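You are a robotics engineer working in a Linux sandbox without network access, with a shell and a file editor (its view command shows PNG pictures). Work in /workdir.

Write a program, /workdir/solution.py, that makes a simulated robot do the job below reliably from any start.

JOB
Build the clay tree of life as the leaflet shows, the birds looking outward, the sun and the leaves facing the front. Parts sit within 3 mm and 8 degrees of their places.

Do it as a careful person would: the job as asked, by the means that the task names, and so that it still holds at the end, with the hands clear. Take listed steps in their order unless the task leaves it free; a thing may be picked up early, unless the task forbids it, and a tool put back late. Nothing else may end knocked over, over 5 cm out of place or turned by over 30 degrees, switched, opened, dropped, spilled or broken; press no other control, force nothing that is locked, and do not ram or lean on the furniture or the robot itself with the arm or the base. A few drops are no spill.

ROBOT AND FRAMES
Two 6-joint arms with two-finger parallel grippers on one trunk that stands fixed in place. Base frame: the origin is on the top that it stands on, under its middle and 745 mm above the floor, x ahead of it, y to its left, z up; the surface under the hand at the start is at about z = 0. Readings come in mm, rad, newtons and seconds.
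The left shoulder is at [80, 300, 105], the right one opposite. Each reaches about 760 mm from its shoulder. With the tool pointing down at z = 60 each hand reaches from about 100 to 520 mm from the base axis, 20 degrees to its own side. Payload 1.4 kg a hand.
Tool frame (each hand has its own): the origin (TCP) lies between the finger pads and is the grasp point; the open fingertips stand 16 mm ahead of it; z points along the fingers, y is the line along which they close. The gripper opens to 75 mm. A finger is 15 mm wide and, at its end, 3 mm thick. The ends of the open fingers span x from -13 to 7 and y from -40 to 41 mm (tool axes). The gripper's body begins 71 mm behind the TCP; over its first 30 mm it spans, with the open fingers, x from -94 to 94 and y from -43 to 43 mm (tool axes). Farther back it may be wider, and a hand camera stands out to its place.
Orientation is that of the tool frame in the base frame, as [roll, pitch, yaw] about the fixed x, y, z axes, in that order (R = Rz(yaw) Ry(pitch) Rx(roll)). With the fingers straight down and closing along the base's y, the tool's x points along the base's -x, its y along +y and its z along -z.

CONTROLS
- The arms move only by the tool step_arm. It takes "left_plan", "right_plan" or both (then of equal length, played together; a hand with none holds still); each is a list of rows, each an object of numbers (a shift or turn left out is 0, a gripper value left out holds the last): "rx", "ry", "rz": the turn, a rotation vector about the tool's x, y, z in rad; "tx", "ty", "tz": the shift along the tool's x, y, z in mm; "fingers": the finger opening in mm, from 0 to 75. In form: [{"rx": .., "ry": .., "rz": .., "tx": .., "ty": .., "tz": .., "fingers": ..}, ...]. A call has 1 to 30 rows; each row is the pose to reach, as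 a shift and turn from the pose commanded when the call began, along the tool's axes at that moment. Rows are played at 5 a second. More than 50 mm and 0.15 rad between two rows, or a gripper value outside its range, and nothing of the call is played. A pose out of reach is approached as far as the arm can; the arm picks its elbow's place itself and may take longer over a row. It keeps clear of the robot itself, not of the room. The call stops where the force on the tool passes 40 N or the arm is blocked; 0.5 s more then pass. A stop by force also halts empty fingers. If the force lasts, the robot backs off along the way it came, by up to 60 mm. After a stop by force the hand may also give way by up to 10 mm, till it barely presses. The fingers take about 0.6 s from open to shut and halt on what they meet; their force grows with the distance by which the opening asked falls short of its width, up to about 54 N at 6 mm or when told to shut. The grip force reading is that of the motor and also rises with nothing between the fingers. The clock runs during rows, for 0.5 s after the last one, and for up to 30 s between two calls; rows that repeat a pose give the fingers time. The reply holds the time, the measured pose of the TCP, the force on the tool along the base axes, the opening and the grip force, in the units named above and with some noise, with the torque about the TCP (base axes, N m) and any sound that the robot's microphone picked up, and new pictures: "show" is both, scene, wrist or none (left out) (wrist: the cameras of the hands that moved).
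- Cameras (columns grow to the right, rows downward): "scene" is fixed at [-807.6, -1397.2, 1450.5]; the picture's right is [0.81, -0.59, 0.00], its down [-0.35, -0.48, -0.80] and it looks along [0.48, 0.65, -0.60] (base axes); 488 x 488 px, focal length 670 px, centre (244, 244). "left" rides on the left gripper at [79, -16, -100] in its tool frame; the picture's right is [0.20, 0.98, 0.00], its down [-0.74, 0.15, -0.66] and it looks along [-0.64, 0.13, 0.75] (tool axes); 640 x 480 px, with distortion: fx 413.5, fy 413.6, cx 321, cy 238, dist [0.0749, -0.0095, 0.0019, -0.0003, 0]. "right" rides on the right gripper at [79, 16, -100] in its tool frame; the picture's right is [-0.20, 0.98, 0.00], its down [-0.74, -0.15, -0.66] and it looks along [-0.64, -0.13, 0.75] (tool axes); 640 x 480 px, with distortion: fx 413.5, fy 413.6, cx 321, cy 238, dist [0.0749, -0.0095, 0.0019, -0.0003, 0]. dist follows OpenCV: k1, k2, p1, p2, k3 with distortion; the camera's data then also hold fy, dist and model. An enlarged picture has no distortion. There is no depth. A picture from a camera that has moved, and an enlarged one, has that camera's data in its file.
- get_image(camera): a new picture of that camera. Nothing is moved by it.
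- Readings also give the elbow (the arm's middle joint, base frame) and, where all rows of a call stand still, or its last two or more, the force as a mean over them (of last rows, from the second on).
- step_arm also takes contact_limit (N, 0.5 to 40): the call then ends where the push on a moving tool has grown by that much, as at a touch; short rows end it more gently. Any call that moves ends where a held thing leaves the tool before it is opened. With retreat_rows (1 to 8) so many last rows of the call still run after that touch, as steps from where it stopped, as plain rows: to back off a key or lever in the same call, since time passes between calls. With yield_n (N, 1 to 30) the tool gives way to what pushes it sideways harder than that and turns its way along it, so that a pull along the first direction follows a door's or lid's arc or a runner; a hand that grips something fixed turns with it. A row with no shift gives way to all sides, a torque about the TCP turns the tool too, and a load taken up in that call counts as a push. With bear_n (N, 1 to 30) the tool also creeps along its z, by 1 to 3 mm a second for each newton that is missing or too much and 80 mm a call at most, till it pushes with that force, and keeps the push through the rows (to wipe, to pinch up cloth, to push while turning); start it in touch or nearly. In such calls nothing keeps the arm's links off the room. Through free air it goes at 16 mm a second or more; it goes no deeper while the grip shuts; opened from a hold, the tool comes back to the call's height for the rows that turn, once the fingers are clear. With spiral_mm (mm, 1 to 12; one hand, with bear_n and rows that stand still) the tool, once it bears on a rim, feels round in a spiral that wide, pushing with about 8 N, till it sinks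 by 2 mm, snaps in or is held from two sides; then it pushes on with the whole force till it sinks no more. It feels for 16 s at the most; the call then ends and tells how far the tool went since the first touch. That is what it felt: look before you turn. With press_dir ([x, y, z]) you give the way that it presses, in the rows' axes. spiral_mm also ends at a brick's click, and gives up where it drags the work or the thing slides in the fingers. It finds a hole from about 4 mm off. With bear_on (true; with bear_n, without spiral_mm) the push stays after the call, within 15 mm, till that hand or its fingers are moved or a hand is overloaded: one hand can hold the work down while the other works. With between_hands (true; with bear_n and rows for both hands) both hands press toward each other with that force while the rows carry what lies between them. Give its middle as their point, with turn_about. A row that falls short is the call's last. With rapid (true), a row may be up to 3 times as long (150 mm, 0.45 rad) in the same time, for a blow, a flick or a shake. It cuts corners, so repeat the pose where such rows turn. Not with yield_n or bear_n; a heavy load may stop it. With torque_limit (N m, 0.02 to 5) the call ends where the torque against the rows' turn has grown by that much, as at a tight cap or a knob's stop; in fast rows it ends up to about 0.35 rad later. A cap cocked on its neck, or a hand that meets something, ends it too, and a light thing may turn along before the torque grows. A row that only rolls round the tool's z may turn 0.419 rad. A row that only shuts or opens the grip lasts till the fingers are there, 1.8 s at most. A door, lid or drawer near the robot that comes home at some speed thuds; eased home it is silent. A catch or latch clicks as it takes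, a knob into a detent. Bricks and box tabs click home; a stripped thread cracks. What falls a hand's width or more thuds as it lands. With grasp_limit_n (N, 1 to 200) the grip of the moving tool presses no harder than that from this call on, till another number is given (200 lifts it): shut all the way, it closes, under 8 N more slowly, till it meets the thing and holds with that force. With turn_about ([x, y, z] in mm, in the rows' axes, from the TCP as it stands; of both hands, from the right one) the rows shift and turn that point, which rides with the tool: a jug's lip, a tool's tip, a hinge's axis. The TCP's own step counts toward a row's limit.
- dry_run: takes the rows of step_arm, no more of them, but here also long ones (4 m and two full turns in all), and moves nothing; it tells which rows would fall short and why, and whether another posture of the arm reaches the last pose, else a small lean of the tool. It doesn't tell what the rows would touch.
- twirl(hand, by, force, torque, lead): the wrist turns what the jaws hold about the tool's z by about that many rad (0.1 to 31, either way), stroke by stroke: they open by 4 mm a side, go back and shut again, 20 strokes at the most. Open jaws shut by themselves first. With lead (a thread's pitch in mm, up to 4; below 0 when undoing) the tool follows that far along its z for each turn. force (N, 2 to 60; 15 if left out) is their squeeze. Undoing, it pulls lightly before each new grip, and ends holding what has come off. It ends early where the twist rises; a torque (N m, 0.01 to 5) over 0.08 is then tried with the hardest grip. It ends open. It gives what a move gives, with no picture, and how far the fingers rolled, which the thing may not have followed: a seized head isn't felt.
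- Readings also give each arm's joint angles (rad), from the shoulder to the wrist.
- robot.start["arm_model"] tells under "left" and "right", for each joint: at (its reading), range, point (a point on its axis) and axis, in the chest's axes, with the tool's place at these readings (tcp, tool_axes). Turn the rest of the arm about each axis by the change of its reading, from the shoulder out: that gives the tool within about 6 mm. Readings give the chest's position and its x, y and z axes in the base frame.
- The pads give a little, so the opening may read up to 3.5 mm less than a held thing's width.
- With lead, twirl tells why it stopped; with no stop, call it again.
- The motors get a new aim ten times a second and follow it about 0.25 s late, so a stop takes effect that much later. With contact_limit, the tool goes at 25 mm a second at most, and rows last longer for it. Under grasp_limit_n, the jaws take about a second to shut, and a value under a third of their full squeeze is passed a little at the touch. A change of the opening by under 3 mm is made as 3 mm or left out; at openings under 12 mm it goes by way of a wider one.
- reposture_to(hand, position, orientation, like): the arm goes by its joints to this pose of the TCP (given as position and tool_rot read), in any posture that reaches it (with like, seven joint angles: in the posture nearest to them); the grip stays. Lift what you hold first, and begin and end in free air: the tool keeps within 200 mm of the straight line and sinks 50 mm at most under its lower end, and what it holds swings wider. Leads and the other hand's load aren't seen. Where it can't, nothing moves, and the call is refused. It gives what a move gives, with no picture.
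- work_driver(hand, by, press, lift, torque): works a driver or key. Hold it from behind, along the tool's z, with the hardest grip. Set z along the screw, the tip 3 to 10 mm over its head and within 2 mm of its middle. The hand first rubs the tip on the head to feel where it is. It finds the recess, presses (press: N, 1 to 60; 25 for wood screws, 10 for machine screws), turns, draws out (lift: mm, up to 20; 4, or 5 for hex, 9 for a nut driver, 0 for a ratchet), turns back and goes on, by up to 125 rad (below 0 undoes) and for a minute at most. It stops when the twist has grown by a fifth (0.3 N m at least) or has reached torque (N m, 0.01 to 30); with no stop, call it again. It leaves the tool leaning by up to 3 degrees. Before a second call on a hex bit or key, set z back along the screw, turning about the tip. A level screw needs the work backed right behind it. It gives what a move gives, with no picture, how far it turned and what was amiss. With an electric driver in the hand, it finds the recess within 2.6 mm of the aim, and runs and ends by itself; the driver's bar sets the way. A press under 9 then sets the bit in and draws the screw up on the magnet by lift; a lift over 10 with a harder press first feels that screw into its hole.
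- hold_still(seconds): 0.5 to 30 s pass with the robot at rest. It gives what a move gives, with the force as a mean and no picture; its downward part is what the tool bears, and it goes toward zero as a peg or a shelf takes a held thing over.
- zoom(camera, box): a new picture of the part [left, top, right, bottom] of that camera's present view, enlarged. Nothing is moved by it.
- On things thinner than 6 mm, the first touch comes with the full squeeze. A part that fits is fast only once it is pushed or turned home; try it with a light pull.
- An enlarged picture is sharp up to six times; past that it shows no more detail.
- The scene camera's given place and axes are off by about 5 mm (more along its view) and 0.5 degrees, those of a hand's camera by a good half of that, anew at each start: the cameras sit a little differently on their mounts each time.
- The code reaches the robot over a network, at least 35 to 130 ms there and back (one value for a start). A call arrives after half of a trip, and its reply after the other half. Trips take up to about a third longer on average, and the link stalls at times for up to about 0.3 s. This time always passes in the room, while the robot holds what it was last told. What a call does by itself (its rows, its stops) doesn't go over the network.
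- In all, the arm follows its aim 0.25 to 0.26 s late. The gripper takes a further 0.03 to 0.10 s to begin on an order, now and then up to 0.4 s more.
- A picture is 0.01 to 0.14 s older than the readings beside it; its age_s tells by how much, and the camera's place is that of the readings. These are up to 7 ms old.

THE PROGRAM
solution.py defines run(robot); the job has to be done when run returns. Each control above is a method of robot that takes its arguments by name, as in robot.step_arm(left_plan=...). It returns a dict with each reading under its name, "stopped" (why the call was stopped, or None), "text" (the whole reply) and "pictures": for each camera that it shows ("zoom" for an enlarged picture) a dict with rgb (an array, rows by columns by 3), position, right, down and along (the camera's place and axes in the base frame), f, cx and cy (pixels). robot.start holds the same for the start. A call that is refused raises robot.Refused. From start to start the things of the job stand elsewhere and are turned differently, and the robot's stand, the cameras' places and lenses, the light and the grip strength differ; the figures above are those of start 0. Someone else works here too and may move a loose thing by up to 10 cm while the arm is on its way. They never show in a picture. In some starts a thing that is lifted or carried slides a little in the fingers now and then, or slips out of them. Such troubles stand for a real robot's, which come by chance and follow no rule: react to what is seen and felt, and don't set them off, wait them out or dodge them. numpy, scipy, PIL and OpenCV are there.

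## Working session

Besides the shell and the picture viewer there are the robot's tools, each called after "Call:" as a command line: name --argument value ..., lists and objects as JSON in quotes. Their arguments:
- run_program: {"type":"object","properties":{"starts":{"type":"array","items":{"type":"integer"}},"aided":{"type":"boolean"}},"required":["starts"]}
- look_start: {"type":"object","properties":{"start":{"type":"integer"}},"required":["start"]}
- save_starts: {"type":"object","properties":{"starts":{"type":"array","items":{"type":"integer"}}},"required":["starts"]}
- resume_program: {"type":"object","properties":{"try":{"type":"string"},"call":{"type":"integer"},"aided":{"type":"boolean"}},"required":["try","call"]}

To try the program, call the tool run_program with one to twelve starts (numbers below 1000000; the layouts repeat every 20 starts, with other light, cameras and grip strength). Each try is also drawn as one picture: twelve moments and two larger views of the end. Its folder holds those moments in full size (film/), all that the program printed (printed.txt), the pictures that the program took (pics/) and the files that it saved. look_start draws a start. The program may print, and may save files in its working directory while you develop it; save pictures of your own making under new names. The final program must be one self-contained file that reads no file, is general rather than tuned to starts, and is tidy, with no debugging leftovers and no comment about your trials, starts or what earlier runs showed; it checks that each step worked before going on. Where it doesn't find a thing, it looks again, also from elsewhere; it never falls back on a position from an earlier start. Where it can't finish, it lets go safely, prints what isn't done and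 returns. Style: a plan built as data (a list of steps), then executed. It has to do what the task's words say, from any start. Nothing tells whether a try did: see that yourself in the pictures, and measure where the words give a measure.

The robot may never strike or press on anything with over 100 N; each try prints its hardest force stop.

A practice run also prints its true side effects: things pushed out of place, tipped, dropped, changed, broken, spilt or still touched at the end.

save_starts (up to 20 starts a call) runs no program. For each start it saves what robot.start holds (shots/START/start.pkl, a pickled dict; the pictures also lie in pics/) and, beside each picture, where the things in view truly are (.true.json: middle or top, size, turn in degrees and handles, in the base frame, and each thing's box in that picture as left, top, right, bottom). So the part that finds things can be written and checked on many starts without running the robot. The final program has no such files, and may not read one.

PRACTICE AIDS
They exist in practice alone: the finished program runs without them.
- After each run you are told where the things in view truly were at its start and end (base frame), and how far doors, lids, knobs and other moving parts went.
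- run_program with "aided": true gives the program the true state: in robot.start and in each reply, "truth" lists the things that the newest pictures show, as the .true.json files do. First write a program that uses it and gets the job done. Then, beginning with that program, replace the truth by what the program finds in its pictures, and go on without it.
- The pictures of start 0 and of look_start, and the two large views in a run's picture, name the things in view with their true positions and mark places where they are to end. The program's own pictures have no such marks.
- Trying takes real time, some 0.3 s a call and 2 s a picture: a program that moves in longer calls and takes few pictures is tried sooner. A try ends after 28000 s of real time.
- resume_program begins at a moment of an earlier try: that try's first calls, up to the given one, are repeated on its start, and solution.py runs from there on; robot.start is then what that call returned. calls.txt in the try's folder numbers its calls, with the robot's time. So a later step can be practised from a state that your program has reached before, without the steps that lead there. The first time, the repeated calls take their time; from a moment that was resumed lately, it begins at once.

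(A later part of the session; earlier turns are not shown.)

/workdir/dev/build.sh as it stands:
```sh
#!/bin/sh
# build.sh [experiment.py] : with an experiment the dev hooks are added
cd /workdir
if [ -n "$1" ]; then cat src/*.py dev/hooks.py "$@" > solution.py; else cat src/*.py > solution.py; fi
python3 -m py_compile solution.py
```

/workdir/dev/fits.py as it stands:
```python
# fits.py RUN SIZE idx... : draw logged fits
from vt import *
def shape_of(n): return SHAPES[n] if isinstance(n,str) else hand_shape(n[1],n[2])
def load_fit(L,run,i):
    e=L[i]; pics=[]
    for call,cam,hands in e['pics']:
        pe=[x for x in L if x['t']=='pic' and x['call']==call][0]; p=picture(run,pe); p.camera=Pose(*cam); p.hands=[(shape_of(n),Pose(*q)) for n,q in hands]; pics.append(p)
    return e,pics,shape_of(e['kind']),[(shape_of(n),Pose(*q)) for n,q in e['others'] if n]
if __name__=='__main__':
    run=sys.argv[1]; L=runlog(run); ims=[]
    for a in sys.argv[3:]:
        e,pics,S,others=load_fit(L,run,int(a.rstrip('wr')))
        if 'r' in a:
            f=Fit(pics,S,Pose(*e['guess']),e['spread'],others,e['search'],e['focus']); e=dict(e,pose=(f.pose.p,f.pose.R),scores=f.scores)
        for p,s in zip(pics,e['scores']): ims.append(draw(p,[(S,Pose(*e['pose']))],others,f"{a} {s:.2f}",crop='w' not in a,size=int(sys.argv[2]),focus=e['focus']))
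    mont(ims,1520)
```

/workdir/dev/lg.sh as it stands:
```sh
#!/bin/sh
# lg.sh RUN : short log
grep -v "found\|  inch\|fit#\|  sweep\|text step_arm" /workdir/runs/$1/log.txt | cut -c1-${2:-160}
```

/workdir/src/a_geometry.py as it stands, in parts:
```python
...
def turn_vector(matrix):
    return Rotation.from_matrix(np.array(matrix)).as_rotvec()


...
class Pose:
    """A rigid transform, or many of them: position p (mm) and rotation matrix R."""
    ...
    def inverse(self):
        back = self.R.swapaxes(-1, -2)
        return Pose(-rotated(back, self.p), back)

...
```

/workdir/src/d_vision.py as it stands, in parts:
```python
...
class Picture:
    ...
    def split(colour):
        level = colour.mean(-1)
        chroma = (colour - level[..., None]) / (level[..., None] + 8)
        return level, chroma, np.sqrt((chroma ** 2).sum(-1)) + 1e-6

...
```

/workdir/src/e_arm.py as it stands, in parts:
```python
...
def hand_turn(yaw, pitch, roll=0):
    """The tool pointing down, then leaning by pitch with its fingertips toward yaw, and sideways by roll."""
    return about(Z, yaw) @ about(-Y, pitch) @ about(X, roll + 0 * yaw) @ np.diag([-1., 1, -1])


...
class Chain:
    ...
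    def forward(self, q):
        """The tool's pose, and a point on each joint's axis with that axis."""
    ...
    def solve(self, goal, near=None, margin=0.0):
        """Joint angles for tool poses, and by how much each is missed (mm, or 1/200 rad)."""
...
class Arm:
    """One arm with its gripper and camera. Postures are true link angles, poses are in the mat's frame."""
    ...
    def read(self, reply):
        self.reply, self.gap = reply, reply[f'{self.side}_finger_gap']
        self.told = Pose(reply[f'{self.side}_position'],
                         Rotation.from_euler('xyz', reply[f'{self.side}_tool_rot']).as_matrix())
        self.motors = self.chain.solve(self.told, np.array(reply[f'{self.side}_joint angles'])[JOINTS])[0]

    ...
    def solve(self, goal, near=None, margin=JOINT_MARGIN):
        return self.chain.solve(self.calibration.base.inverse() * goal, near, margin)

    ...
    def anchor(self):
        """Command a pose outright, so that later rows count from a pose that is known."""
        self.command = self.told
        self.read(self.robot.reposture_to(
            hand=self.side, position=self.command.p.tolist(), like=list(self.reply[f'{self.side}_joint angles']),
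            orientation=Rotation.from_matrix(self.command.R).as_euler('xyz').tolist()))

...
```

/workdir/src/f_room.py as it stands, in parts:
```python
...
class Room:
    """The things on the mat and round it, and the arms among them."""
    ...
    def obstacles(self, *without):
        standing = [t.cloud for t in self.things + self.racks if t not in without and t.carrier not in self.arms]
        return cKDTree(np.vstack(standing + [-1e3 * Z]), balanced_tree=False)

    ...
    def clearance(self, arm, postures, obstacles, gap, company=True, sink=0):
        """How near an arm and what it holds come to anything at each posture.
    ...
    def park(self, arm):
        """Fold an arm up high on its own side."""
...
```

```bash
cd /workdir && ls runs | tail -4 && dev/lg.sh 014_start6 170 | head -230
```

```text
012_start0
013_start0
014_start0
014_start6
[58] area [[228.7 -392.1]
 [494.8 584.2]]
[58] STATE 0 call 58 real 203 cpu 32 {'reposture_to': 2, 'step_arm': 147, 'get_image': 23}
[58] STEP pear
[58] TAKE pear [330.7 404.8 15.9] left yaw 101 -> -45 pitch 35 cost 7.15
[63]   fingers 0 gap 22.90 force 16.40
[68]  watcher at [-241.6 -213.9 139.3] own [-104.4  81.7  80.5]
[70]  SIGHT xy [-1.4 4.2] over 10.87 lean [0.2 -0.3] yaw -149.46 offsets [1.1 -0.8 0.4] [0.2 2.4 0.7] gap 22.90
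[75]  SIGHT xy [-1.  0.2] over 1.52 lean [-0. -0.1] yaw -148.89 offsets [0.9 -1.2 0.4] [0.2 2.5 0.7] gap 22.90
[78]  SIGHT xy [-0.6 -0.2] over 3.00 lean [-0.3 0.1] yaw -148.38 offsets [0.7 -1.1 0.4] [0.2 2.5 0.7] gap 22.90
[81]  SIGHT xy [0.7 0.6] over -7.34 lean [-0.3 0.1] yaw -147.58 offsets [0.9 -0.4 0.3] [0.1 2.6 0.7] gap 22.90
[86]  CHECK [-0.1 0.5 -0.1] lean [0.2 0.2] yaw -147.77
[86] STATE 1 call 86 real 351 cpu 39 {'reposture_to': 2, 'step_arm': 277, 'get_image': 23, 'zoom': 11}
[86] STEP apple
[86] TAKE apple [331.1 -283.5  15.6] right yaw -72 -> 45 pitch 35 cost 8.32
[93]   fingers 0 gap 25.00 force 15.70
[98]  watcher at [-314.8 205.6 204.8] own [-101.4 -78.3  79.5]
[100]  SIGHT xy [2.3 2.1] over 15.34 lean [0.4 0.9] yaw 117.59 offsets [0.2 2.3 0.4] [3.8 -3.3 1.5] gap 25.00
[104]  SIGHT xy [1.6 -0. ] over 2.05 lean [-0.9 -0.5] yaw 117.17 offsets [0.5 2.5 0.7] [3.8 -3.3 1.5] gap 25.00
[108]  SIGHT xy [1. -0.7] over 4.60 lean [-0.6 -0.4] yaw 116.64 offsets [0.6 1.5 0.5] [3.9 -3.2 1.5] gap 25.00
[112]  SIGHT xy [-0.1 -0.4] over 2.62 lean [0.9 0.7] yaw 115.41 offsets [0. 2.5 0.5] [3.9 -3.3 1.5] gap 25.00
[115]  SIGHT xy [0.5 -0.3] over -7.49 lean [-0.7 -1. ] yaw 115.67 offsets [-0.3 2.2 0.4] [3.8 -3.1 1.5] gap 25.00
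[120]  CHECK [0.8 0.3 0.5] lean [-1.8 -1.5] yaw 115.59
[120] STATE 2 call 120 real 508 cpu 46 {'reposture_to': 2, 'step_arm': 415, 'get_image': 23, 'zoom': 24}
[120] STEP long bough
[120] TAKE long bough [460.5 315.6 -0. ] left yaw -75 -> -75 pitch 45 cost 6.10
[129]   fingers 0 gap 35.30 force 16.60
[133]  watcher at [-150.2 -313.1 -46.3] own [-52.2 126.6 46.4]
[135]  SIGHT xy [-0.4 1.3] over 11.54 lean [0.4 -0.7] yaw 0.38 offsets [0.4 -0.6 0.3] [0.3 -0. -0.2] gap 35.30
[140]  SIGHT xy [-2.2 -0.3] over 3.70 lean [-0.  0.3] yaw -0.35 offsets [-0.3 -0.5 0.2] [0.1 -0.8 0.9] gap 35.30
[145]  SIGHT xy [0.7 1.7] over 2.96 lean [0.3 0.4] yaw 0.35 offsets [-0.2 -0.3 0.2] [-0.2 -1.5 1.8] gap 35.30
[149]  SIGHT xy [-0.2 1.9] over 2.14 lean [0.7 0.1] yaw 0.20 offsets [0.2 0.1 0. ] [-0.2 -1.6 1.8] gap 35.30
[154]  SIGHT xy [0.1 0.5] over 2.49 lean [-0.6 -0.1] yaw -0.21 offsets [0.2 0. 0. ] [-0.1 -1.6 1.7] gap 35.30
[157]  SIGHT xy [-0.2 0.6] over -7.35 lean [-0.5 -0.5] yaw -0.09 offsets [-0.1 -0. -0. ] [0.1 -1.3 1.3] gap 35.30
[163]  CHECK [-0.  0. -0.6] lean [0.4 -0. ] yaw -0.53
[163] STATE 3 call 163 real 760 cpu 62 {'reposture_to': 2, 'step_arm': 635, 'get_image': 23, 'zoom': 39}
[163] STEP left leaf
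[163] TAKE leaf [331. 288.7 17.4] left yaw -90 -> -91 pitch 40 cost 5.03
[168]   fingers 0 gap 7.10 force 45.30
[172]  watcher at [-252.8 -50.8 117.6] own [-16.9 128.1 75.5]
[174]  SIGHT xy [-1.6 1. ] over 13.96 lean [0. -0.4] yaw 0.83 offsets [-0.1 0.9 -0.3] [-1.4 0.6 -0.5] gap 7.10
[179]  SIGHT xy [0.9 -0.6] over 2.48 lean [-0.2 0.1] yaw -0.13 offsets [-0.1 0.6 -0.2] [-1.  0.5 -0.3] gap 7.10
[183]  SIGHT xy [-0.6 1.1] over 1.94 lean [0.1 0.1] yaw 0.10 offsets [0.2 0.2 -0.1] [-1.1 0.6 -0.4] gap 7.10
[186]  SIGHT xy [-0.5 1.1] over 2.77 lean [-0.2 0. ] yaw -0.23 offsets [-0.4 0.2 -0.1] [-1.3 0.9 -0.4] gap 7.10
[189]  SIGHT xy [0.4 0.2] over -8.32 lean [0.3 0.5] yaw 0.21 offsets [-0.1 0.9 -0.4] [-1.4 0.6 -0.5] gap 7.10
[194]  CHECK [-0.1 0.3 -0. ] lean [0.3 0.3] yaw 0.84
[194] STATE 4 call 194 real 929 cpu 69 {'reposture_to': 2, 'step_arm': 782, 'get_image': 23, 'zoom': 54}
[194] STEP right leaf
[194] TAKE leaf [245.6 -283.5  16.8] right yaw 91 -> -90 pitch 5 cost 5.66
[201]   fingers 0 gap 7.10 force 40.50
[207]  watcher at [-242.6 212.3 140.2] own [17.7 93.7 143. ]
[209]  SIGHT xy [-1.9 -6. ] over 12.92 lean [0.2 -0.5] yaw 0.96 offsets [1.3 1.3 -0.2] [-3.3 -0.6 -0.8] gap 7.10
[212]  SIGHT xy [0.1 -0.7] over 3.24 lean [-0.1 0.1] yaw -1.82 offsets [1.5 1.5 -0.2] [-3.4 -1.1 -0.7] gap 7.10
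[215]  SIGHT xy [-0.5 -0.4] over -5.45 lean [0.3 0.6] yaw -0.26 offsets [2.  0.8 -0.1] [-3.3 -1.2 -0.6] gap 7.10
[220]  CHECK [0. -0.4 -0.1] lean [0.3 0.3] yaw 0.04
[220] TAKE leaf [245.6 -283.1  15.9] right yaw -90 -> 89 pitch 25 cost 5.99
[226]   fingers 0 gap 7.60 force 18.20
[231]  watcher at [-254.5  49.  115.5] own [-19.3 -122.  108.7]
[233]  SIGHT xy [1.2 -4.4] over 17.21 lean [-0.8 -1.3] yaw 1.95 offsets [0.6 -1.1 -0.2] [-1.1 -1.6 -0.3] gap 7.60
[238]  SIGHT xy [1.2 1. ] over 1.69 lean [-0.2 0.1] yaw 0.14 offsets [0.3 -1. -0.2] [-1. -1.5 -0.3] gap 7.60
[242]  SIGHT xy [1. 1.] over 4.15 lean [-0.1 -0.2] yaw -0.36 offsets [0.4 -0.5 -0.1] [-0.8 -1.2 -0.2] gap 7.60
[246]  SIGHT xy [1.4 0.2] over 3.76 lean [-0.2 -0.1] yaw -0.06 offsets [0.6 -0.  0. ] [-0.6 -0.9 -0.2] gap 7.60
[250]  SIGHT xy [1.7 0.3] over 2.93 lean [-0.1 -0.1] yaw -0.02 offsets [1.3 -0.2 0. ] [-0.7 -0.9 -0.2] gap 7.60
[253]  SIGHT xy [-0. -0.4] over -7.90 lean [0.5 0. ] yaw 0.07 offsets [0.9 -0.  0. ] [-0.7 -0.5 -0.2] gap 7.60
[258]  CHECK [-0.3 0.2 -0. ] lean [0.2 -0.3] yaw -1.18
[258] STATE 5 call 258 real 1295 cpu 89 {'reposture_to': 2, 'step_arm': 1103, 'get_image': 23, 'zoom': 80}
[258] STEP left pink flower
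[258] TAKE pink flower [245.9 347.  17.1] left yaw -75 -> -76 pitch 25 cost 1.84
[265]   fingers 0 gap 30.20 force 16.00
[269]  watcher at [-287.7 -146.6 142.1] own [-47. 108.2 108.4]
[271]  SIGHT xy [-2.4 -0.4] over 14.42 lean [0.2 0.7] yaw 1.13 offsets [-0.7 1.4 -0.3] [-1.3 0.9 -0.3] gap 30.20
[275]  SIGHT xy [-0.8 0. ] over 2.87 lean [0.1 0.2] yaw 1.17 offsets [-0.7 1.4 -0.3] [-1.3 1. -0.3] gap 30.20
[278]  SIGHT xy [-0.2 -0.6] over -6.99 lean [1.3 0.6] yaw 1.17 offsets [0.9 0.9 -0.1] [-0.1 0.7 0.1] gap 30.20
[283]  CHECK [-0.1 0.2 0. ] lean [-0.2 -0.1] yaw 0.75
[283] STATE 6 call 283 real 1465 cpu 102 {'reposture_to': 2, 'step_arm': 1249, 'get_image': 23, 'zoom': 91}
[283] STEP right pink flower
[283] TAKE pink flower [330.6 -167.4  17.6] right yaw 90 -> 89 pitch 25 cost 1.67
[290]   fingers 0 gap 31.10 force 16.30
[295]  watcher at [-313.2  31.3 156.2] own [-18.6 -118.3 103. ]
[297]  SIGHT xy [-3.7 -0.2] over 11.94 lean [1.1 -0.1] yaw 1.93 offsets [-2. -0.1 -0.1] [-3.2 0.6 -1.1] gap 31.10
[302]  SIGHT xy [2.8 1.2] over 4.20 lean [0.1 0.4] yaw 1.77 offsets [-0.3 -1. -0.2] [-2.9 0.6 -1. ] gap 31.10
[305]  SIGHT xy [1. 0.1] over 3.45 lean [0. -0.1] yaw 2.16 offsets [-0.6 -0.2 -0.1] [-2.9 0.7 -1. ] gap 31.10
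[308]  SIGHT xy [-0.2 -0. ] over -7.34 lean [1.1 -0.4] yaw 3.45 offsets [-1.1 0.3 0. ] [-3.2 1. -1.1] gap 31.10
[313]  CHECK [0.2 -0.1 0.1] lean [-0.2 0. ] yaw 0.48
[313] STATE 7 call 313 real 1632 cpu 112 {'reposture_to': 2, 'step_arm': 1393, 'get_image': 23, 'zoom': 104}
[313] STEP left holder
[313] TAKE holder [245.6 288.5 15.8] left yaw 60 -> 29 pitch 25 cost 1.35
[319]   fingers 0 gap 23.10 force 16.40
[323]  watcher at [124.6 -385.6 141.9] own [-97.4 -73.8 112.4]
[325]  SIGHT xy [1.6 -0.6] over 12.25 lean [0.3 -0.1] yaw -30.72 offsets [2.8 -1.5 0.2] [4.2 -0.6 -0.9] gap 23.10
[329]  SIGHT xy [-0.5 -0.1] over 2.81 lean [-0.1 0.1] yaw -30.98 offsets [3. -1.4 0.3] [4.3 -0.6 -0.9] gap 23.10
[332]  SIGHT xy [0. 0.5] over -7.06 lean [-0.2 -0.2] yaw -31.07 offsets [3.6 -1.8 0.4] [4.6 -1. -1.1] gap 23.10
[337]  CHECK [0.2 0.1 -2. ] lean [-0.5 -0.4] yaw -31.62
[337] STATE 8 call 337 real 1766 cpu 122 {'reposture_to': 2, 'step_arm': 1507, 'get_image': 23, 'zoom': 114}
[337] STEP right holder
[337] TAKE holder [330.5 -225.1  15.8] right yaw -61 -> 14 pitch 25 cost 1.96
[343]   fingers 0 gap 23.30 force 16.40
[347]  watcher at [-221.5 329.3 171.8] own [-122.3 -13.8 109.5]
[349]  SIGHT xy [-4.2 1.6] over 12.69 lean [-0.2 0.9] yaw 77.98 offsets [-5.  0.9 -0.9] [-1.2 -6.4 1.8] gap 22.90
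[352]  SIGHT xy [-0.2 -0.8] over 2.77 lean [0.1 0.5] yaw 79.62 offsets [-4.8 1.1 -0.9] [-1.3 -6.3 1.7] gap 22.90
[355]  SIGHT xy [0.4 0. ] over -6.88 lean [0.3 0.2] yaw 79.99 offsets [-3.7 1.5 -0.8] [-1. -6.2 1.8] gap 22.90
[360]  CHECK [0.7 -0. -2.1] lean [-0.6 -0. ] yaw 80.19
[360] STATE 9 call 360 real 1892 cpu 128 {'reposture_to': 2, 'step_arm': 1619, 'get_image': 23, 'zoom': 123}
[360] STEP bead
[360] TAKE bead [330.2 463.1  0.8] left yaw 104 -> 0 pitch 35 cost 4.73
[366]   fingers 0 gap 35.90 force 16.60
[370]  watcher at [-97.1 -405.3 113.5] own [-127.  -17.3  68.8]
[372]  SIGHT xy [-5.3 -1.1] over 11.09 lean [0.9 0.8] yaw -104.15 offsets [-0.9 -1.8 -0.4] [0.2 -0.2 -0.1] gap 35.50
[377]  SIGHT xy [1.7 1.3] over 2.02 lean [0.2 0.6] yaw -103.32 offsets [-0.9 -1.6 -0.4] [0.2 -0.6 -0.3] gap 35.50
[382]  SIGHT xy [0.9 1.3] over 2.08 lean [0.3 -0.6] yaw -102.83 offsets [-0.7 -1.3 -0.3] [0.3 -0.3 -0.2] gap 35.50
[385]  SIGHT xy [-0.2 -0.7] over 2.99 lean [-0.4 0. ] yaw -102.98 offsets [-0.8 -1.2 -0.3] [0.1 -0.9 -0.5] gap 35.50
[388]  SIGHT xy [-1. 0.] over -8.75 lean [-0. -0.9] yaw -103.26 offsets [-0.9 -1.4 -0.5] [0.1 -1.3 -0.8] gap 35.50
[394]  CHECK [0. -0.4 -0.1] lean [0.2 -0.1] yaw -103.89
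[394] STATE 10 call 394 real 2081 cpu 135 {'reposture_to': 2, 'step_arm': 1788, 'get_image': 23, 'zoom': 136}
[394] STEP short bough
[394] TAKE short bough [460.8 -259.1  -0.4] right yaw -75 -> 105 pitch 45 cost 6.79
[402]   fingers 0 gap 35.10 force 17.10
[407]  watcher at [-348.6  40.7 -18.5] own [ 19. -137.7  44.1]
[409]  SIGHT xy [2.5 -2.5] over 7.03 lean [-0.6 1.3] yaw 179.15 offsets [0.3 -0.3 -0.2] [0.3 0.9 -0.7] gap 35.10
[414]  SIGHT xy [1.8 -0.7] over 3.58 lean [-0.3 0.2] yaw 179.59 offsets [0.3 -0.1 -0.1] [0.3 0.8 -0.7] gap 35.10
[419]  SIGHT xy [0.4 0.1] over 2.20 lean [0. -0.1] yaw 179.90 offsets [-0.5 0.2 0.2] [0.3 0.7 -0.7] gap 35.10
[422]  SIGHT xy [0.8 0.4] over -7.01 lean [-0.2 0.5] yaw 179.72 offsets [-0.5 0.2 0.3] [0.2 0.7 -0.5] gap 35.10
[427]  CHECK [-0.3 -0.1 0. ] lean [0.2 -0.1] yaw 179.81
[427] STATE 11 call 427 real 2288 cpu 148 {'reposture_to': 2, 'step_arm': 1972, 'get_image': 23, 'zoom': 147}
[427] STEP sun
[427] TAKE sun [330.7 -341.4  -0. ] right yaw 90 -> 90 pitch 5 cost 5.60
[432]   fingers 0 gap 13.70 force 16.90
[435] Traceback (most recent call last):
  File "solution.py", line 1857, in run
    note('STEP',step.name); job.carry_out(step); save_state(job,str(n+1))
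                            ~~~~~~~~~~~~~^^^^^^
  File "solution.py", line 1758, in carry_out
    Placing(room, carry, stop).run()
    ~~~~~~~~~~~~~~~~~~~~~~~~~~~~~~^^
  File "solution.py", line 1704, in run
    self.arrive()
    ~~~~~~~~~~~^^
  File "solution.py", line 1810, in g
    r=f(self,*a,**k); note(*what(self,r,*a,**k)); return r
  File "solution.py", line 1630, in arrive
    if not room.view(self.watcher, self.mouth, (220, 280, 350, 430), cost, stations):
           ~~~~~~~~~^^^^^^^^^^^^^^^^^^^^^^^^^^^^^^^^^^^^^^^^^^^^^^^^^^^^^^^^^^^^^^^^
  File "solution.py", line 1175, in view
    return any(self.try_travel(arm, postures[k]) for k in islice(places, 6))
  File "solution.py", line 1175, in <genexpr>
    return any(self.try_travel(arm, postures[k]) for k in islice(places, 6))
               ~~~~~~~~~~~~~~~^^^^^^^^^^^^^^^^^^
  File "solution.py", line 1116, in try_travel
    arm.sweep(way, fingers)
    ~~~~~~~~~^^^^^^^^^^^^^^
  File "solution.py", line 1810, in g
    r=f(self,*a,**k); note(*what(self,r,*a,**k)); return r
  File "solution.py", line 935, in sweep
    self.run_through(np.vstack([aims + lead, aims[-1] + lead[-1], aims[-1] + lead[-1], aims[-1]]), fingers)
    ~~~~~~~~~~~~~~~~^^^^^^^^^^^^^^^^^^^^^^^^^^^^^^^^^^^^^^^^^^^^^^^^^^^^^^^^^^^^^^^^^^^^^^^^^^^^^^^^^^^^^^^
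  File "solution.py", line 908, in run_through
    self.send(self.chain.forward(chunk)[0], fingers)
    ~~~~~~~~~^^^^^^^^^^^^^^^^^^^^^^^^^^^^^^^^^^^^^^^
  File "solution.py", line 898, in send
    raise Setback(f'the {self.side} arm fell short of its aim')
<run_path>.Setback: the left arm fell short of its aim
```

View /workdir/runs/014_start6/film.png

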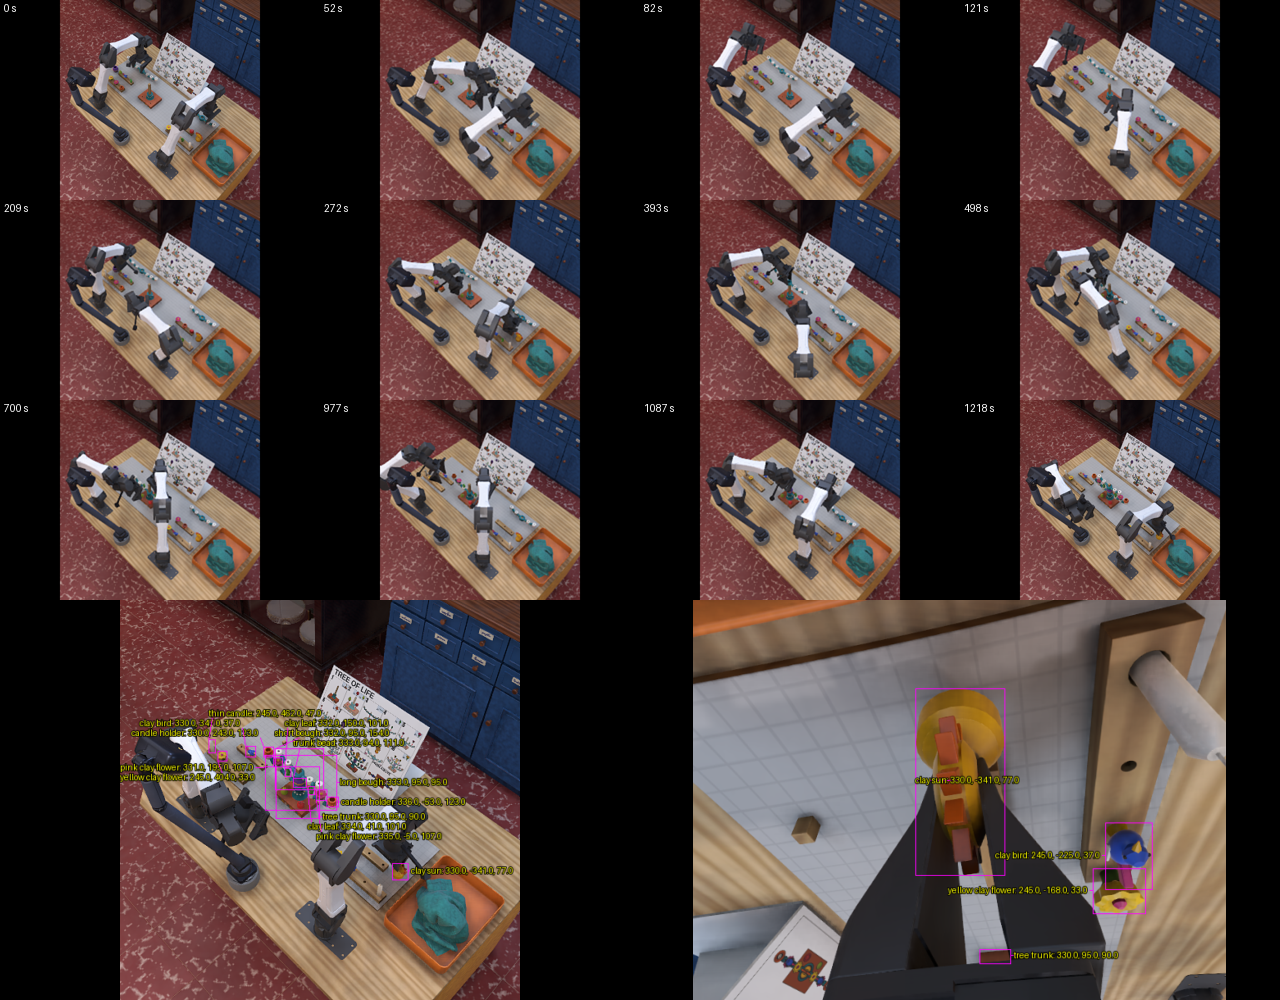

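```bash
cd /workdir && ls -la --time-style=full-iso runs/014_start0 runs/014_start6 | grep -v "^total" | awk '{print $7,$9}' | cut -c1-8,19- | tr '\n' ' '; echo; tail -22 runs/014_start6/log.txt | grep -v "^  File\|^    " | cut -c1-400; grep "text" runs/014_start6/log.txt | cut -c1-250 | sed 's/^\[[0-9]*\]//' | sort | uniq -c | sort -rn | head; echo; sed -n '/STEP long bough/,$p' runs/014_start0/log.txt | grep -v "^  File\|^    " | cut -c1-200; tail -12 runs/014_start0/truth.txt
```

```text
  13:18:29 . 13:08:26 .. 00:00:00 calls.txt 13:18:29 film 00:00:00 film.png 13:17:51 log.pkl 13:17:51 log.txt 13:17:49 pics 13:17:51 printed.txt 13:08:26 solution.py 13:11:44 state_0.pkl 13:14:12 state_1.pkl 13:16:35 state_2.pkl 13:17:51 truth.txt     13:48:41 . 13:08:26 .. 00:00:00 calls.txt 13:48:41 film 00:00:00 film.png 13:47:42 log.pkl 13:47:42 log.txt 13:47:36 pics 13:47:42 printed.txt 13:08:25 solution.py 13:11:49 state_0.pkl 13:14:17 state_1.pkl 13:43:07 state_10.pkl 13:46:35 state_11.pkl 13:16:55 state_2.pkl 13:21:07 state_3.pkl 13:23:56 state_4.pkl 13:30:02 state_5.pkl 13:32:51 state_6.pkl 13:35:39 state_7.pkl 13:37:53 state_8.pkl 13:39:59 state_9.pkl 13:47:42 truth.txt 
<run_path>.Setback: the left arm fell short of its aim


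[108] STEP long bough
[108] TAKE long bough [460.2 315.5 -0. ] left yaw -75 -> -75 pitch 45 cost 6.11
[110]   sweep left 51 off [0.8 0.7 3.2]
[111]  fit#130 long bough 0.72 d [2.4 -1.3 0.4] [0.7 0. -0.3]
[112]   inch left off [0.7 0.5 -2.1] deg 0.24 F [0.3 -0.4 -0.4]
[113]   inch left off [1.1 0.1 -0.6] deg 0.28 F [-0.1 -0.3 -0.4]
[114]   fingers 0 gap 35.40 force 15.50
[115]   inch left off [1.4 1.1 0.7] deg 0.51 F [-0.4 0.4 -1.8]
[116]  fit#132 long bough 0.70 d [0.5 -0.3 0.5] [-0.  0.1 0.1]
[117]   sweep right 13 off [0.1 0.1 2.4]
[118]   sweep left 21 off [0.1 1. -1. ]
[118]  watcher at [-149.9 -312.5 -46.1] own [-49.8 124.8 51.8]
[119]  fit#134 trunk 0.85 d [0.6 -1.2 -3.5] [0. -0.  0.1]
[120]  fit#136 trunk 0.67 d [-0.7 -0.1 -2.1] [0. 0.1 0. ]
[120]  fit#137 long bough 0.17/0.31 d [-1.8 3.2 -1.9] [0.4 -0.4 -0.4]
[120]  fit#138 long bough 0.16/0.30 d [-1.8 3.7 -1.6] [0.5 -0.8 -0.2]
[120] Traceback (most recent call last):
<run_path>.Lost: the long bough is not to be seen at its seat

[1] clay leaf ((245.0, -283.0, 37.0), -90.0, 0)
[1] pink clay flower ((330.0, -168.0, 33.0), -90.0, 0)
[1] candle holder ((330.0, -226.0, 29.0), -90.0, 0)
[1] clay bird ((245.0, -225.0, 37.0), -90.0, 0)
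[1] thin candle ((245.0, -342.0, 47.0), -90.0, 0)
[1] clay pear ((330.0, 404.0, 33.0), -90.0, 0)
[12] thin candle ((245.0, 462.0, 47.0), -90.0, 0)
[14] yellow clay flower ((245.0, -168.0, 33.0), -90.0, 0)
[114] long bough ((459.0, 315.0, 35.0), -90.0, 0)
[115] long bough ((461.0, 316.0, 63.0), -90.0, 0)
[117] long bough ((461.0, 316.0, 64.0), -90.0, 1)
[118] long bough ((332.0, 97.0, 209.0), -90.0, 1)
```

```bash
cd /workdir && tail -4 runs/014_start6/calls.txt | cut -c1-600; cat runs/014_start6/printed.txt | head -20; cd dev && python3 fits.py 014_start0 700 138w 138
```

```text
432 1209.1 s step_arm
433 1214.7 s step_arm
434 1214.8 s zoom
435 1217.7 s step_arm
what(self,r,*a,**k)); return r
  File "solution.py", line 935, in sweep
    self.run_through(np.vstack([aims + lead, aims[-1] + lead[-1], aims[-1] + lead[-1], aims[-1]]), fingers)
    ~~~~~~~~~~~~~~~~^^^^^^^^^^^^^^^^^^^^^^^^^^^^^^^^^^^^^^^^^^^^^^^^^^^^^^^^^^^^^^^^^^^^^^^^^^^^^^^^^^^^^^^
  File "solution.py", line 908, in run_through
    self.send(self.chain.forward(chunk)[0], fingers)
    ~~~~~~~~~^^^^^^^^^^^^^^^^^^^^^^^^^^^^^^^^^^^^^^^
  File "solution.py", line 898, in send
    raise Setback(f'the {self.side} arm fell short of its aim')
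<run_path>.Setback: the left arm fell short of its aim
```

View /tmp/m.png

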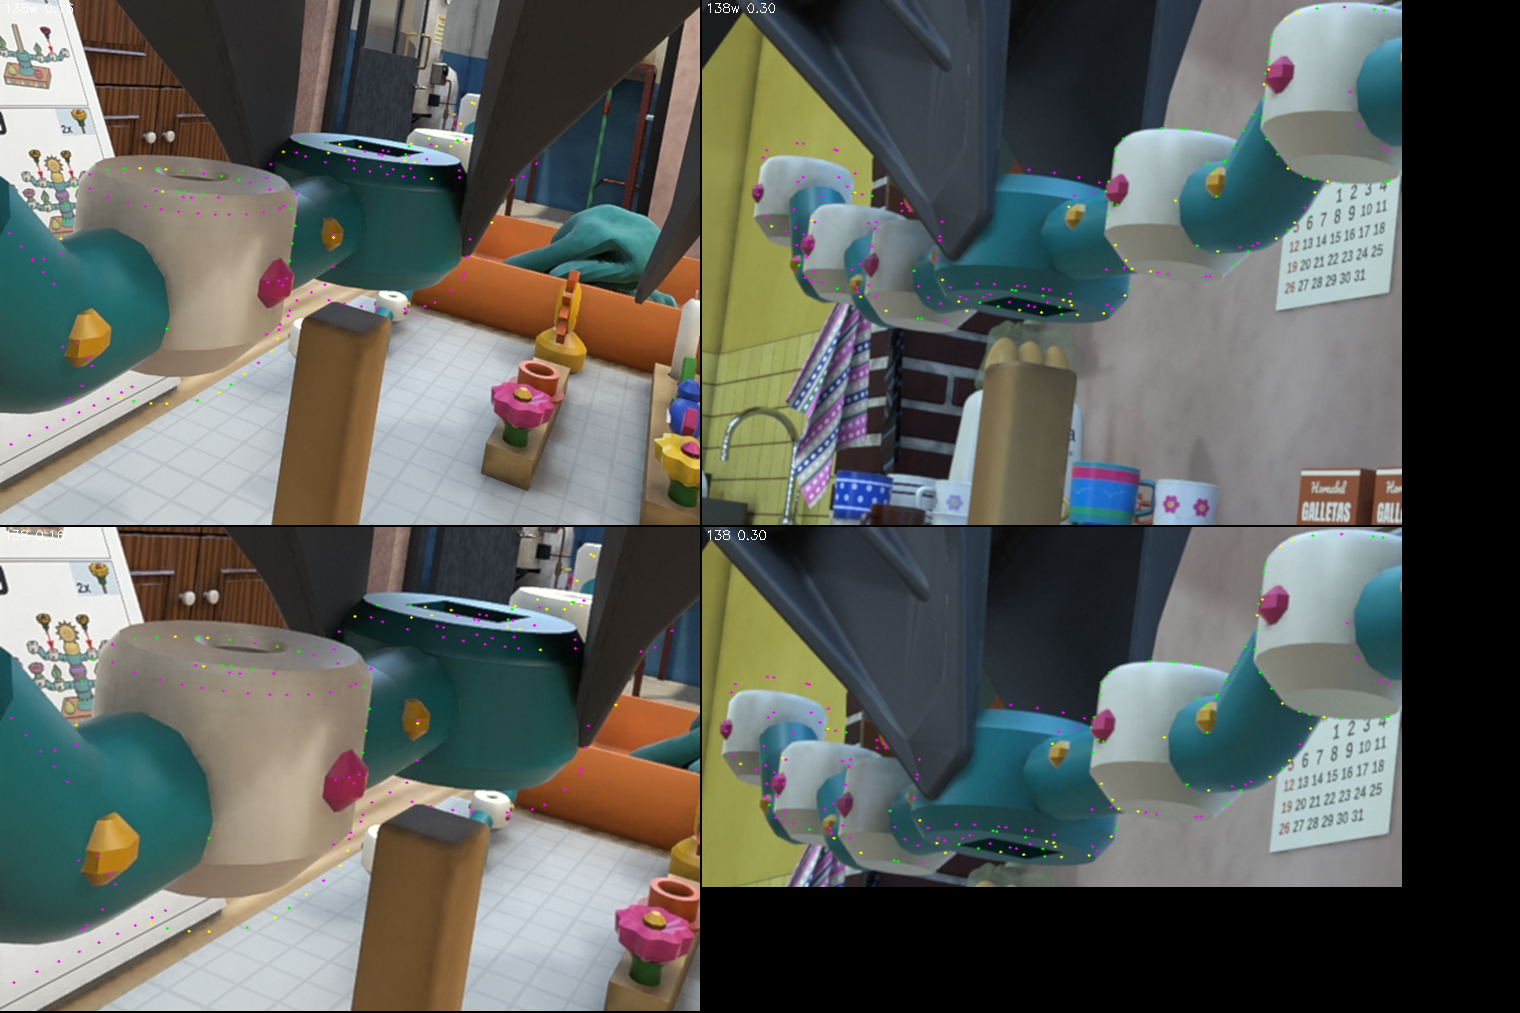

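```bash
cd /workdir
cat > dev/x_dry.py <<'E'
def run(robot):
    out=[]
    room=Room([Arm(robot,s) for s in ('left','right')])
    for a in room.arms: a.anchor()
    room.park(room.arms[1]); a=room.arms[0]; room.park(a)
    def dry(goal):
        q,miss=a.solve(goal)
        way=np.linspace(a.posture,q,11)[1:]
        steps=a.command.inverse()*a.chain.forward(way)[0]
        rows=[dict(zip(('tx','ty','tz','rx','ry','rz'),row)) for row in np.c_[steps.p,turn_vector(steps.R)].tolist()]
        r=robot.dry_run(left_plan=rows)
        out.append(f"{goal.p} miss {miss:.1f} q {q.round(2)} own {room.clearance(a,q,room.obstacles(),75,company=False,sink=175)[0]:.0f} :: {[ (k,v) for k,v in r.items() if k not in('text','pictures')] if len(out)<1 else ''} {r['text']}")
    for x in (250,180,120,60):
        for y in (150,50,-50):
            for z in (120,250):
                for p in (20,50):
                    dry(Pose([x,y,z],hand_turn(np.degrees(np.arctan2(y-300,x-80)),p)))
    open('dry.txt','w').write('\n'.join(out))
E
dev/build.sh dev/x_dry.py
```

```text
(no output)
```

Call:
run_program --starts '[6]' --aided true

```text
start 6: the program ran to its end; ended at 15 s after 52 calls; force stops 0; side effects: none; picture: runs/015_start6/film.png
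truly, at the start (base frame, mm): tree trunk middle [330.0, 95.0, 90.0], turned -90.0 degrees; long bough middle [460.0, 315.0, 35.0], turned -90.0 degrees; trunk bead middle [330.0, 462.0, 29.0], turned -90.0 degrees; short bough middle [460.0, -260.0, 32.0], turned -90.0 degrees; clay sun middle [330.0, -342.0, 47.0], turned -90.0 degrees; clay leaf middle [330.0, 289.0, 37.0], turned -90.0 degrees; pink clay flower middle [245.0, 346.0, 33.0], turned -90.0 degrees; candle holder middle [245.0, 288.0, 29.0], turned -90.0 degrees; yellow clay flower middle [245.0, 404.0, 33.0], turned -90.0 degrees; clay bird middle [330.0, 347.0, 37.0], turned -90.0 degrees; clay leaf middle [245.0, -283.0, 37.0], turned -90.0 degrees; yellow clay flower middle [245.0, -168.0, 33.0], turned -90.0 degrees; thin candle middle [245.0, -342.0, 47.0], turned -90.0 degrees; clay pear middle [330.0, 404.0, 33.0], turned -90.0 degrees; clay apple middle [330.0, -284.0, 31.0], turned -90.0 degrees; teal t-shirt middle [326.0, -512.0, 36.0], its own corners (two of the hem, then the upper outer ends) [[331.0, -591.0, 5.0], [322.0, -519.0, 5.0], [424.0, -463.0, 5.0], [249.0, -567.0, 5.0]], the middle of its top edge [349.0, -428.0, 9.0], 21% lying open
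truly, at the end (base frame, mm): tree trunk middle [330.0, 95.0, 90.0], turned -90.0 degrees; long bough middle [460.0, 315.0, 35.0], turned -90.0 degrees; trunk bead middle [330.0, 462.0, 29.0], turned -90.0 degrees; short bough middle [460.0, -260.0, 32.0], turned -90.0 degrees; clay sun middle [330.0, -342.0, 47.0], turned -90.0 degrees; clay leaf middle [330.0, 289.0, 37.0], turned -90.0 degrees; pink clay flower middle [245.0, 346.0, 33.0], turned -90.0 degrees; candle holder middle [245.0, 288.0, 29.0], turned -90.0 degrees; yellow clay flower middle [245.0, 404.0, 33.0], turned -90.0 degrees; clay bird middle [330.0, 347.0, 37.0], turned -90.0 degrees; thin candle middle [245.0, 462.0, 47.0], turned -90.0 degrees; clay leaf middle [245.0, -283.0, 37.0], turned -90.0 degrees; candle holder middle [330.0, -226.0, 29.0], turned -90.0 degrees; clay bird middle [245.0, -225.0, 37.0], turned -90.0 degrees; thin candle middle [245.0, -342.0, 47.0], turned -90.0 degrees; clay pear middle [330.0, 404.0, 33.0], turned -90.0 degrees
```

```bash
cd /workdir && head -c 1500 runs/015_start6/dry.txt; echo; echo ....; python3 - <<'E'
import re
t=open('/workdir/runs/015_start6/dry.txt').read()
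for b in re.split(r'\n(?=\[ ?\d+\. )',t)[1:]:
    h,_,r=b.partition('::'); r=' '.join(r.split())
    print(re.sub(r' +',' ',h.split('q')[0]),h.split('own')[1],r[:130] if 'reach' not in r[:0] else '')
E
```

```text
[250. 150. 120.] miss 0.0 q [ 0.66 -0.27  2.08  0.99  1.55 -0.05] own 47 :: [('stopped', None), ('every row is in reach', ''), ('truth', [{'name': 'tree trunk', 'centre': [330.0, 95.0, 90.0], 'size': [130.0, 105.0, 162.0], 'yaw': -90.0, 'tilt': 0, 'foot_top_z': [9.0, 171.0]}, {'name': 'long bough', 'centre': [460.0, 315.0, 35.0], 'size': [321.0, 37.0, 52.0], 'yaw': -90.0, 'tilt': 0, 'foot_top_z': [9.0, 61.0]}, {'name': 'trunk bead', 'centre': [330.0, 462.0, 29.0], 'size': [38.0, 38.0, 40.0], 'yaw': -90.0, 'tilt': 0, 'foot_top_z': [9.0, 49.0]}, {'name': 'short bough', 'centre': [460.0, -260.0, 32.0], 'size': [213.0, 37.0, 46.0], 'yaw': -90.0, 'tilt': 0, 'foot_top_z': [9.0, 55.0]}, {'name': 'clay sun', 'centre': [330.0, -342.0, 47.0], 'size': [58.0, 37.0, 76.0], 'yaw': -90.0, 'tilt': 0, 'foot_top_z': [9.0, 85.0]}, {'name': 'clay leaf', 'centre': [330.0, 289.0, 37.0], 'size': [22.0, 14.0, 52.0], 'yaw': -90.0, 'tilt': 0, 'foot_top_z': [11.0, 63.0]}, {'name': 'pink clay flower', 'centre': [245.0, 346.0, 33.0], 'size': [32.0, 32.0, 43.0], 'yaw': -90.0, 'tilt': 0, 'foot_top_z': [11.0, 54.0]}, {'name': 'candle holder', 'centre': [245.0, 288.0, 29.0], 'size': [34.0, 34.0, 36.0], 'yaw': -90.0, 'tilt': 0, 'foot_top_z': [11.0, 47.0]}, {'name': 'yellow clay flower', 'centre': [245.0, 404.0, 33.0], 'size': [32.0, 32.0, 43.0], 'yaw': -90.0, 'tilt': 0, 'foot_top_z': [11.0, 54.0]}, {'name': 'clay bird', 'centre': [330.0, 347.0, 37.0], 'size': [54.0, 21.0, 52.0], 'yaw': -90.0, 'tilt': 0, 'foot
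....
[250. 150. 120.] miss 0.0   9  every row is in reach
[250. 150. 250.] miss 7.1   76  every row is in reach
[250. 150. 250.] miss 0.0   79  every row is in reach
[250. 50. 120.] miss 0.0   99  every row is in reach
[250. 50. 120.] miss 0.0   80  every row is in reach
[250. 50. 250.] miss 6.1   106  every row is in reach
[250. 50. 250.] miss 0.0   123  every row is in reach
[250. -50. 120.] miss 0.0   104  every row is in reach
[250. -50. 120.] miss 0.0   104  every row is in reach
[250. -50. 250.] miss 55.1   171  every row is in reach
[250. -50. 250.] miss 0.0   173  every row is in reach
[180. 150. 120.] miss 0.0   11  every row is in reach
[180. 150. 120.] miss 0.0   -38  left hand would fall short: row 9, 10 (row 9: the arm would meet the robot's body; short by 11.0 mm and 0.052 rad; no clear postur
[180. 150. 250.] miss 23.1   61  every row is in reach
[180. 150. 250.] miss 0.0   52  every row is in reach
[180. 50. 120.] miss 0.0   74  every row is in reach
[180. 50. 120.] miss 0.0   43  every row is in reach
[180. 50. 250.] miss 3.2   89  every row is in reach
[180. 50. 250.] miss 0.0   100  every row is in reach
[180. -50. 120.] miss 0.0   104  every row is in reach
[180. -50. 120.] miss 0.0   104  every row is in reach
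[180. -50. 250.] miss 35.0   142  every row is in reach
[180. -50. 250.] miss 0.0   158  every row is in reach
[120. 150. 120.] miss 0.0   -8  every row is in reach
[120. 150. 120.] miss 0.0   -58  left hand would fall short: row 9, 10 (row 9: the arm would meet the robot's body; short by 31.0 mm and 0.14 rad; no clear posture
[120. 150. 250.] miss 38.9   54  every row is in reach
[120. 150. 250.] miss 0.0   38  every row is in reach
[120. 50. 120.] miss 0.0   58  every row is in reach
[120. 50. 120.] miss 0.0   23  every row is in reach
[120. 50. 250.] miss 4.8   81  every row is in reach
[120. 50. 250.] miss 0.0   87  every row is in reach
[120. -50. 120.] miss 0.0   104  every row is in reach
[120. -50. 120.] miss 0.0   104  every row is in reach
[120. -50. 250.] miss 22.6   130  every row is in reach
[120. -50. 250.] miss 0.0   149  every row is in reach
[ 60. 150. 120.] miss 0.0   -13  every row is in reach
[ 60. 150. 120.] miss 0.0   -57  left hand would fall short: row 8, 9, 10 (row 8: the arm would meet the robot's body; short by 7.0 mm and 0.035 rad; no clear post
[ 60. 150. 250.] miss 46.2   53  every row is in reach
[ 60. 150. 250.] miss 0.0   34  every row is in reach
[ 60. 50. 120.] miss 0.0   53  every row is in reach
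[ 60. 50. 120.] miss 0.0   16  every row is in reach
[ 60. 50. 250.] miss 5.9   78  every row is in reach
[ 60. 50. 250.] miss 0.0   83  every row is in reach
[ 60. -50. 120.] miss 0.0   104  every row is in reach
[ 60. -50. 120.] miss 0.0   104  every row is in reach
[ 60. -50. 250.] miss 19.4   127  every row is in reach
[ 60. -50. 250.] miss 0.0   146  every row is in reach
```

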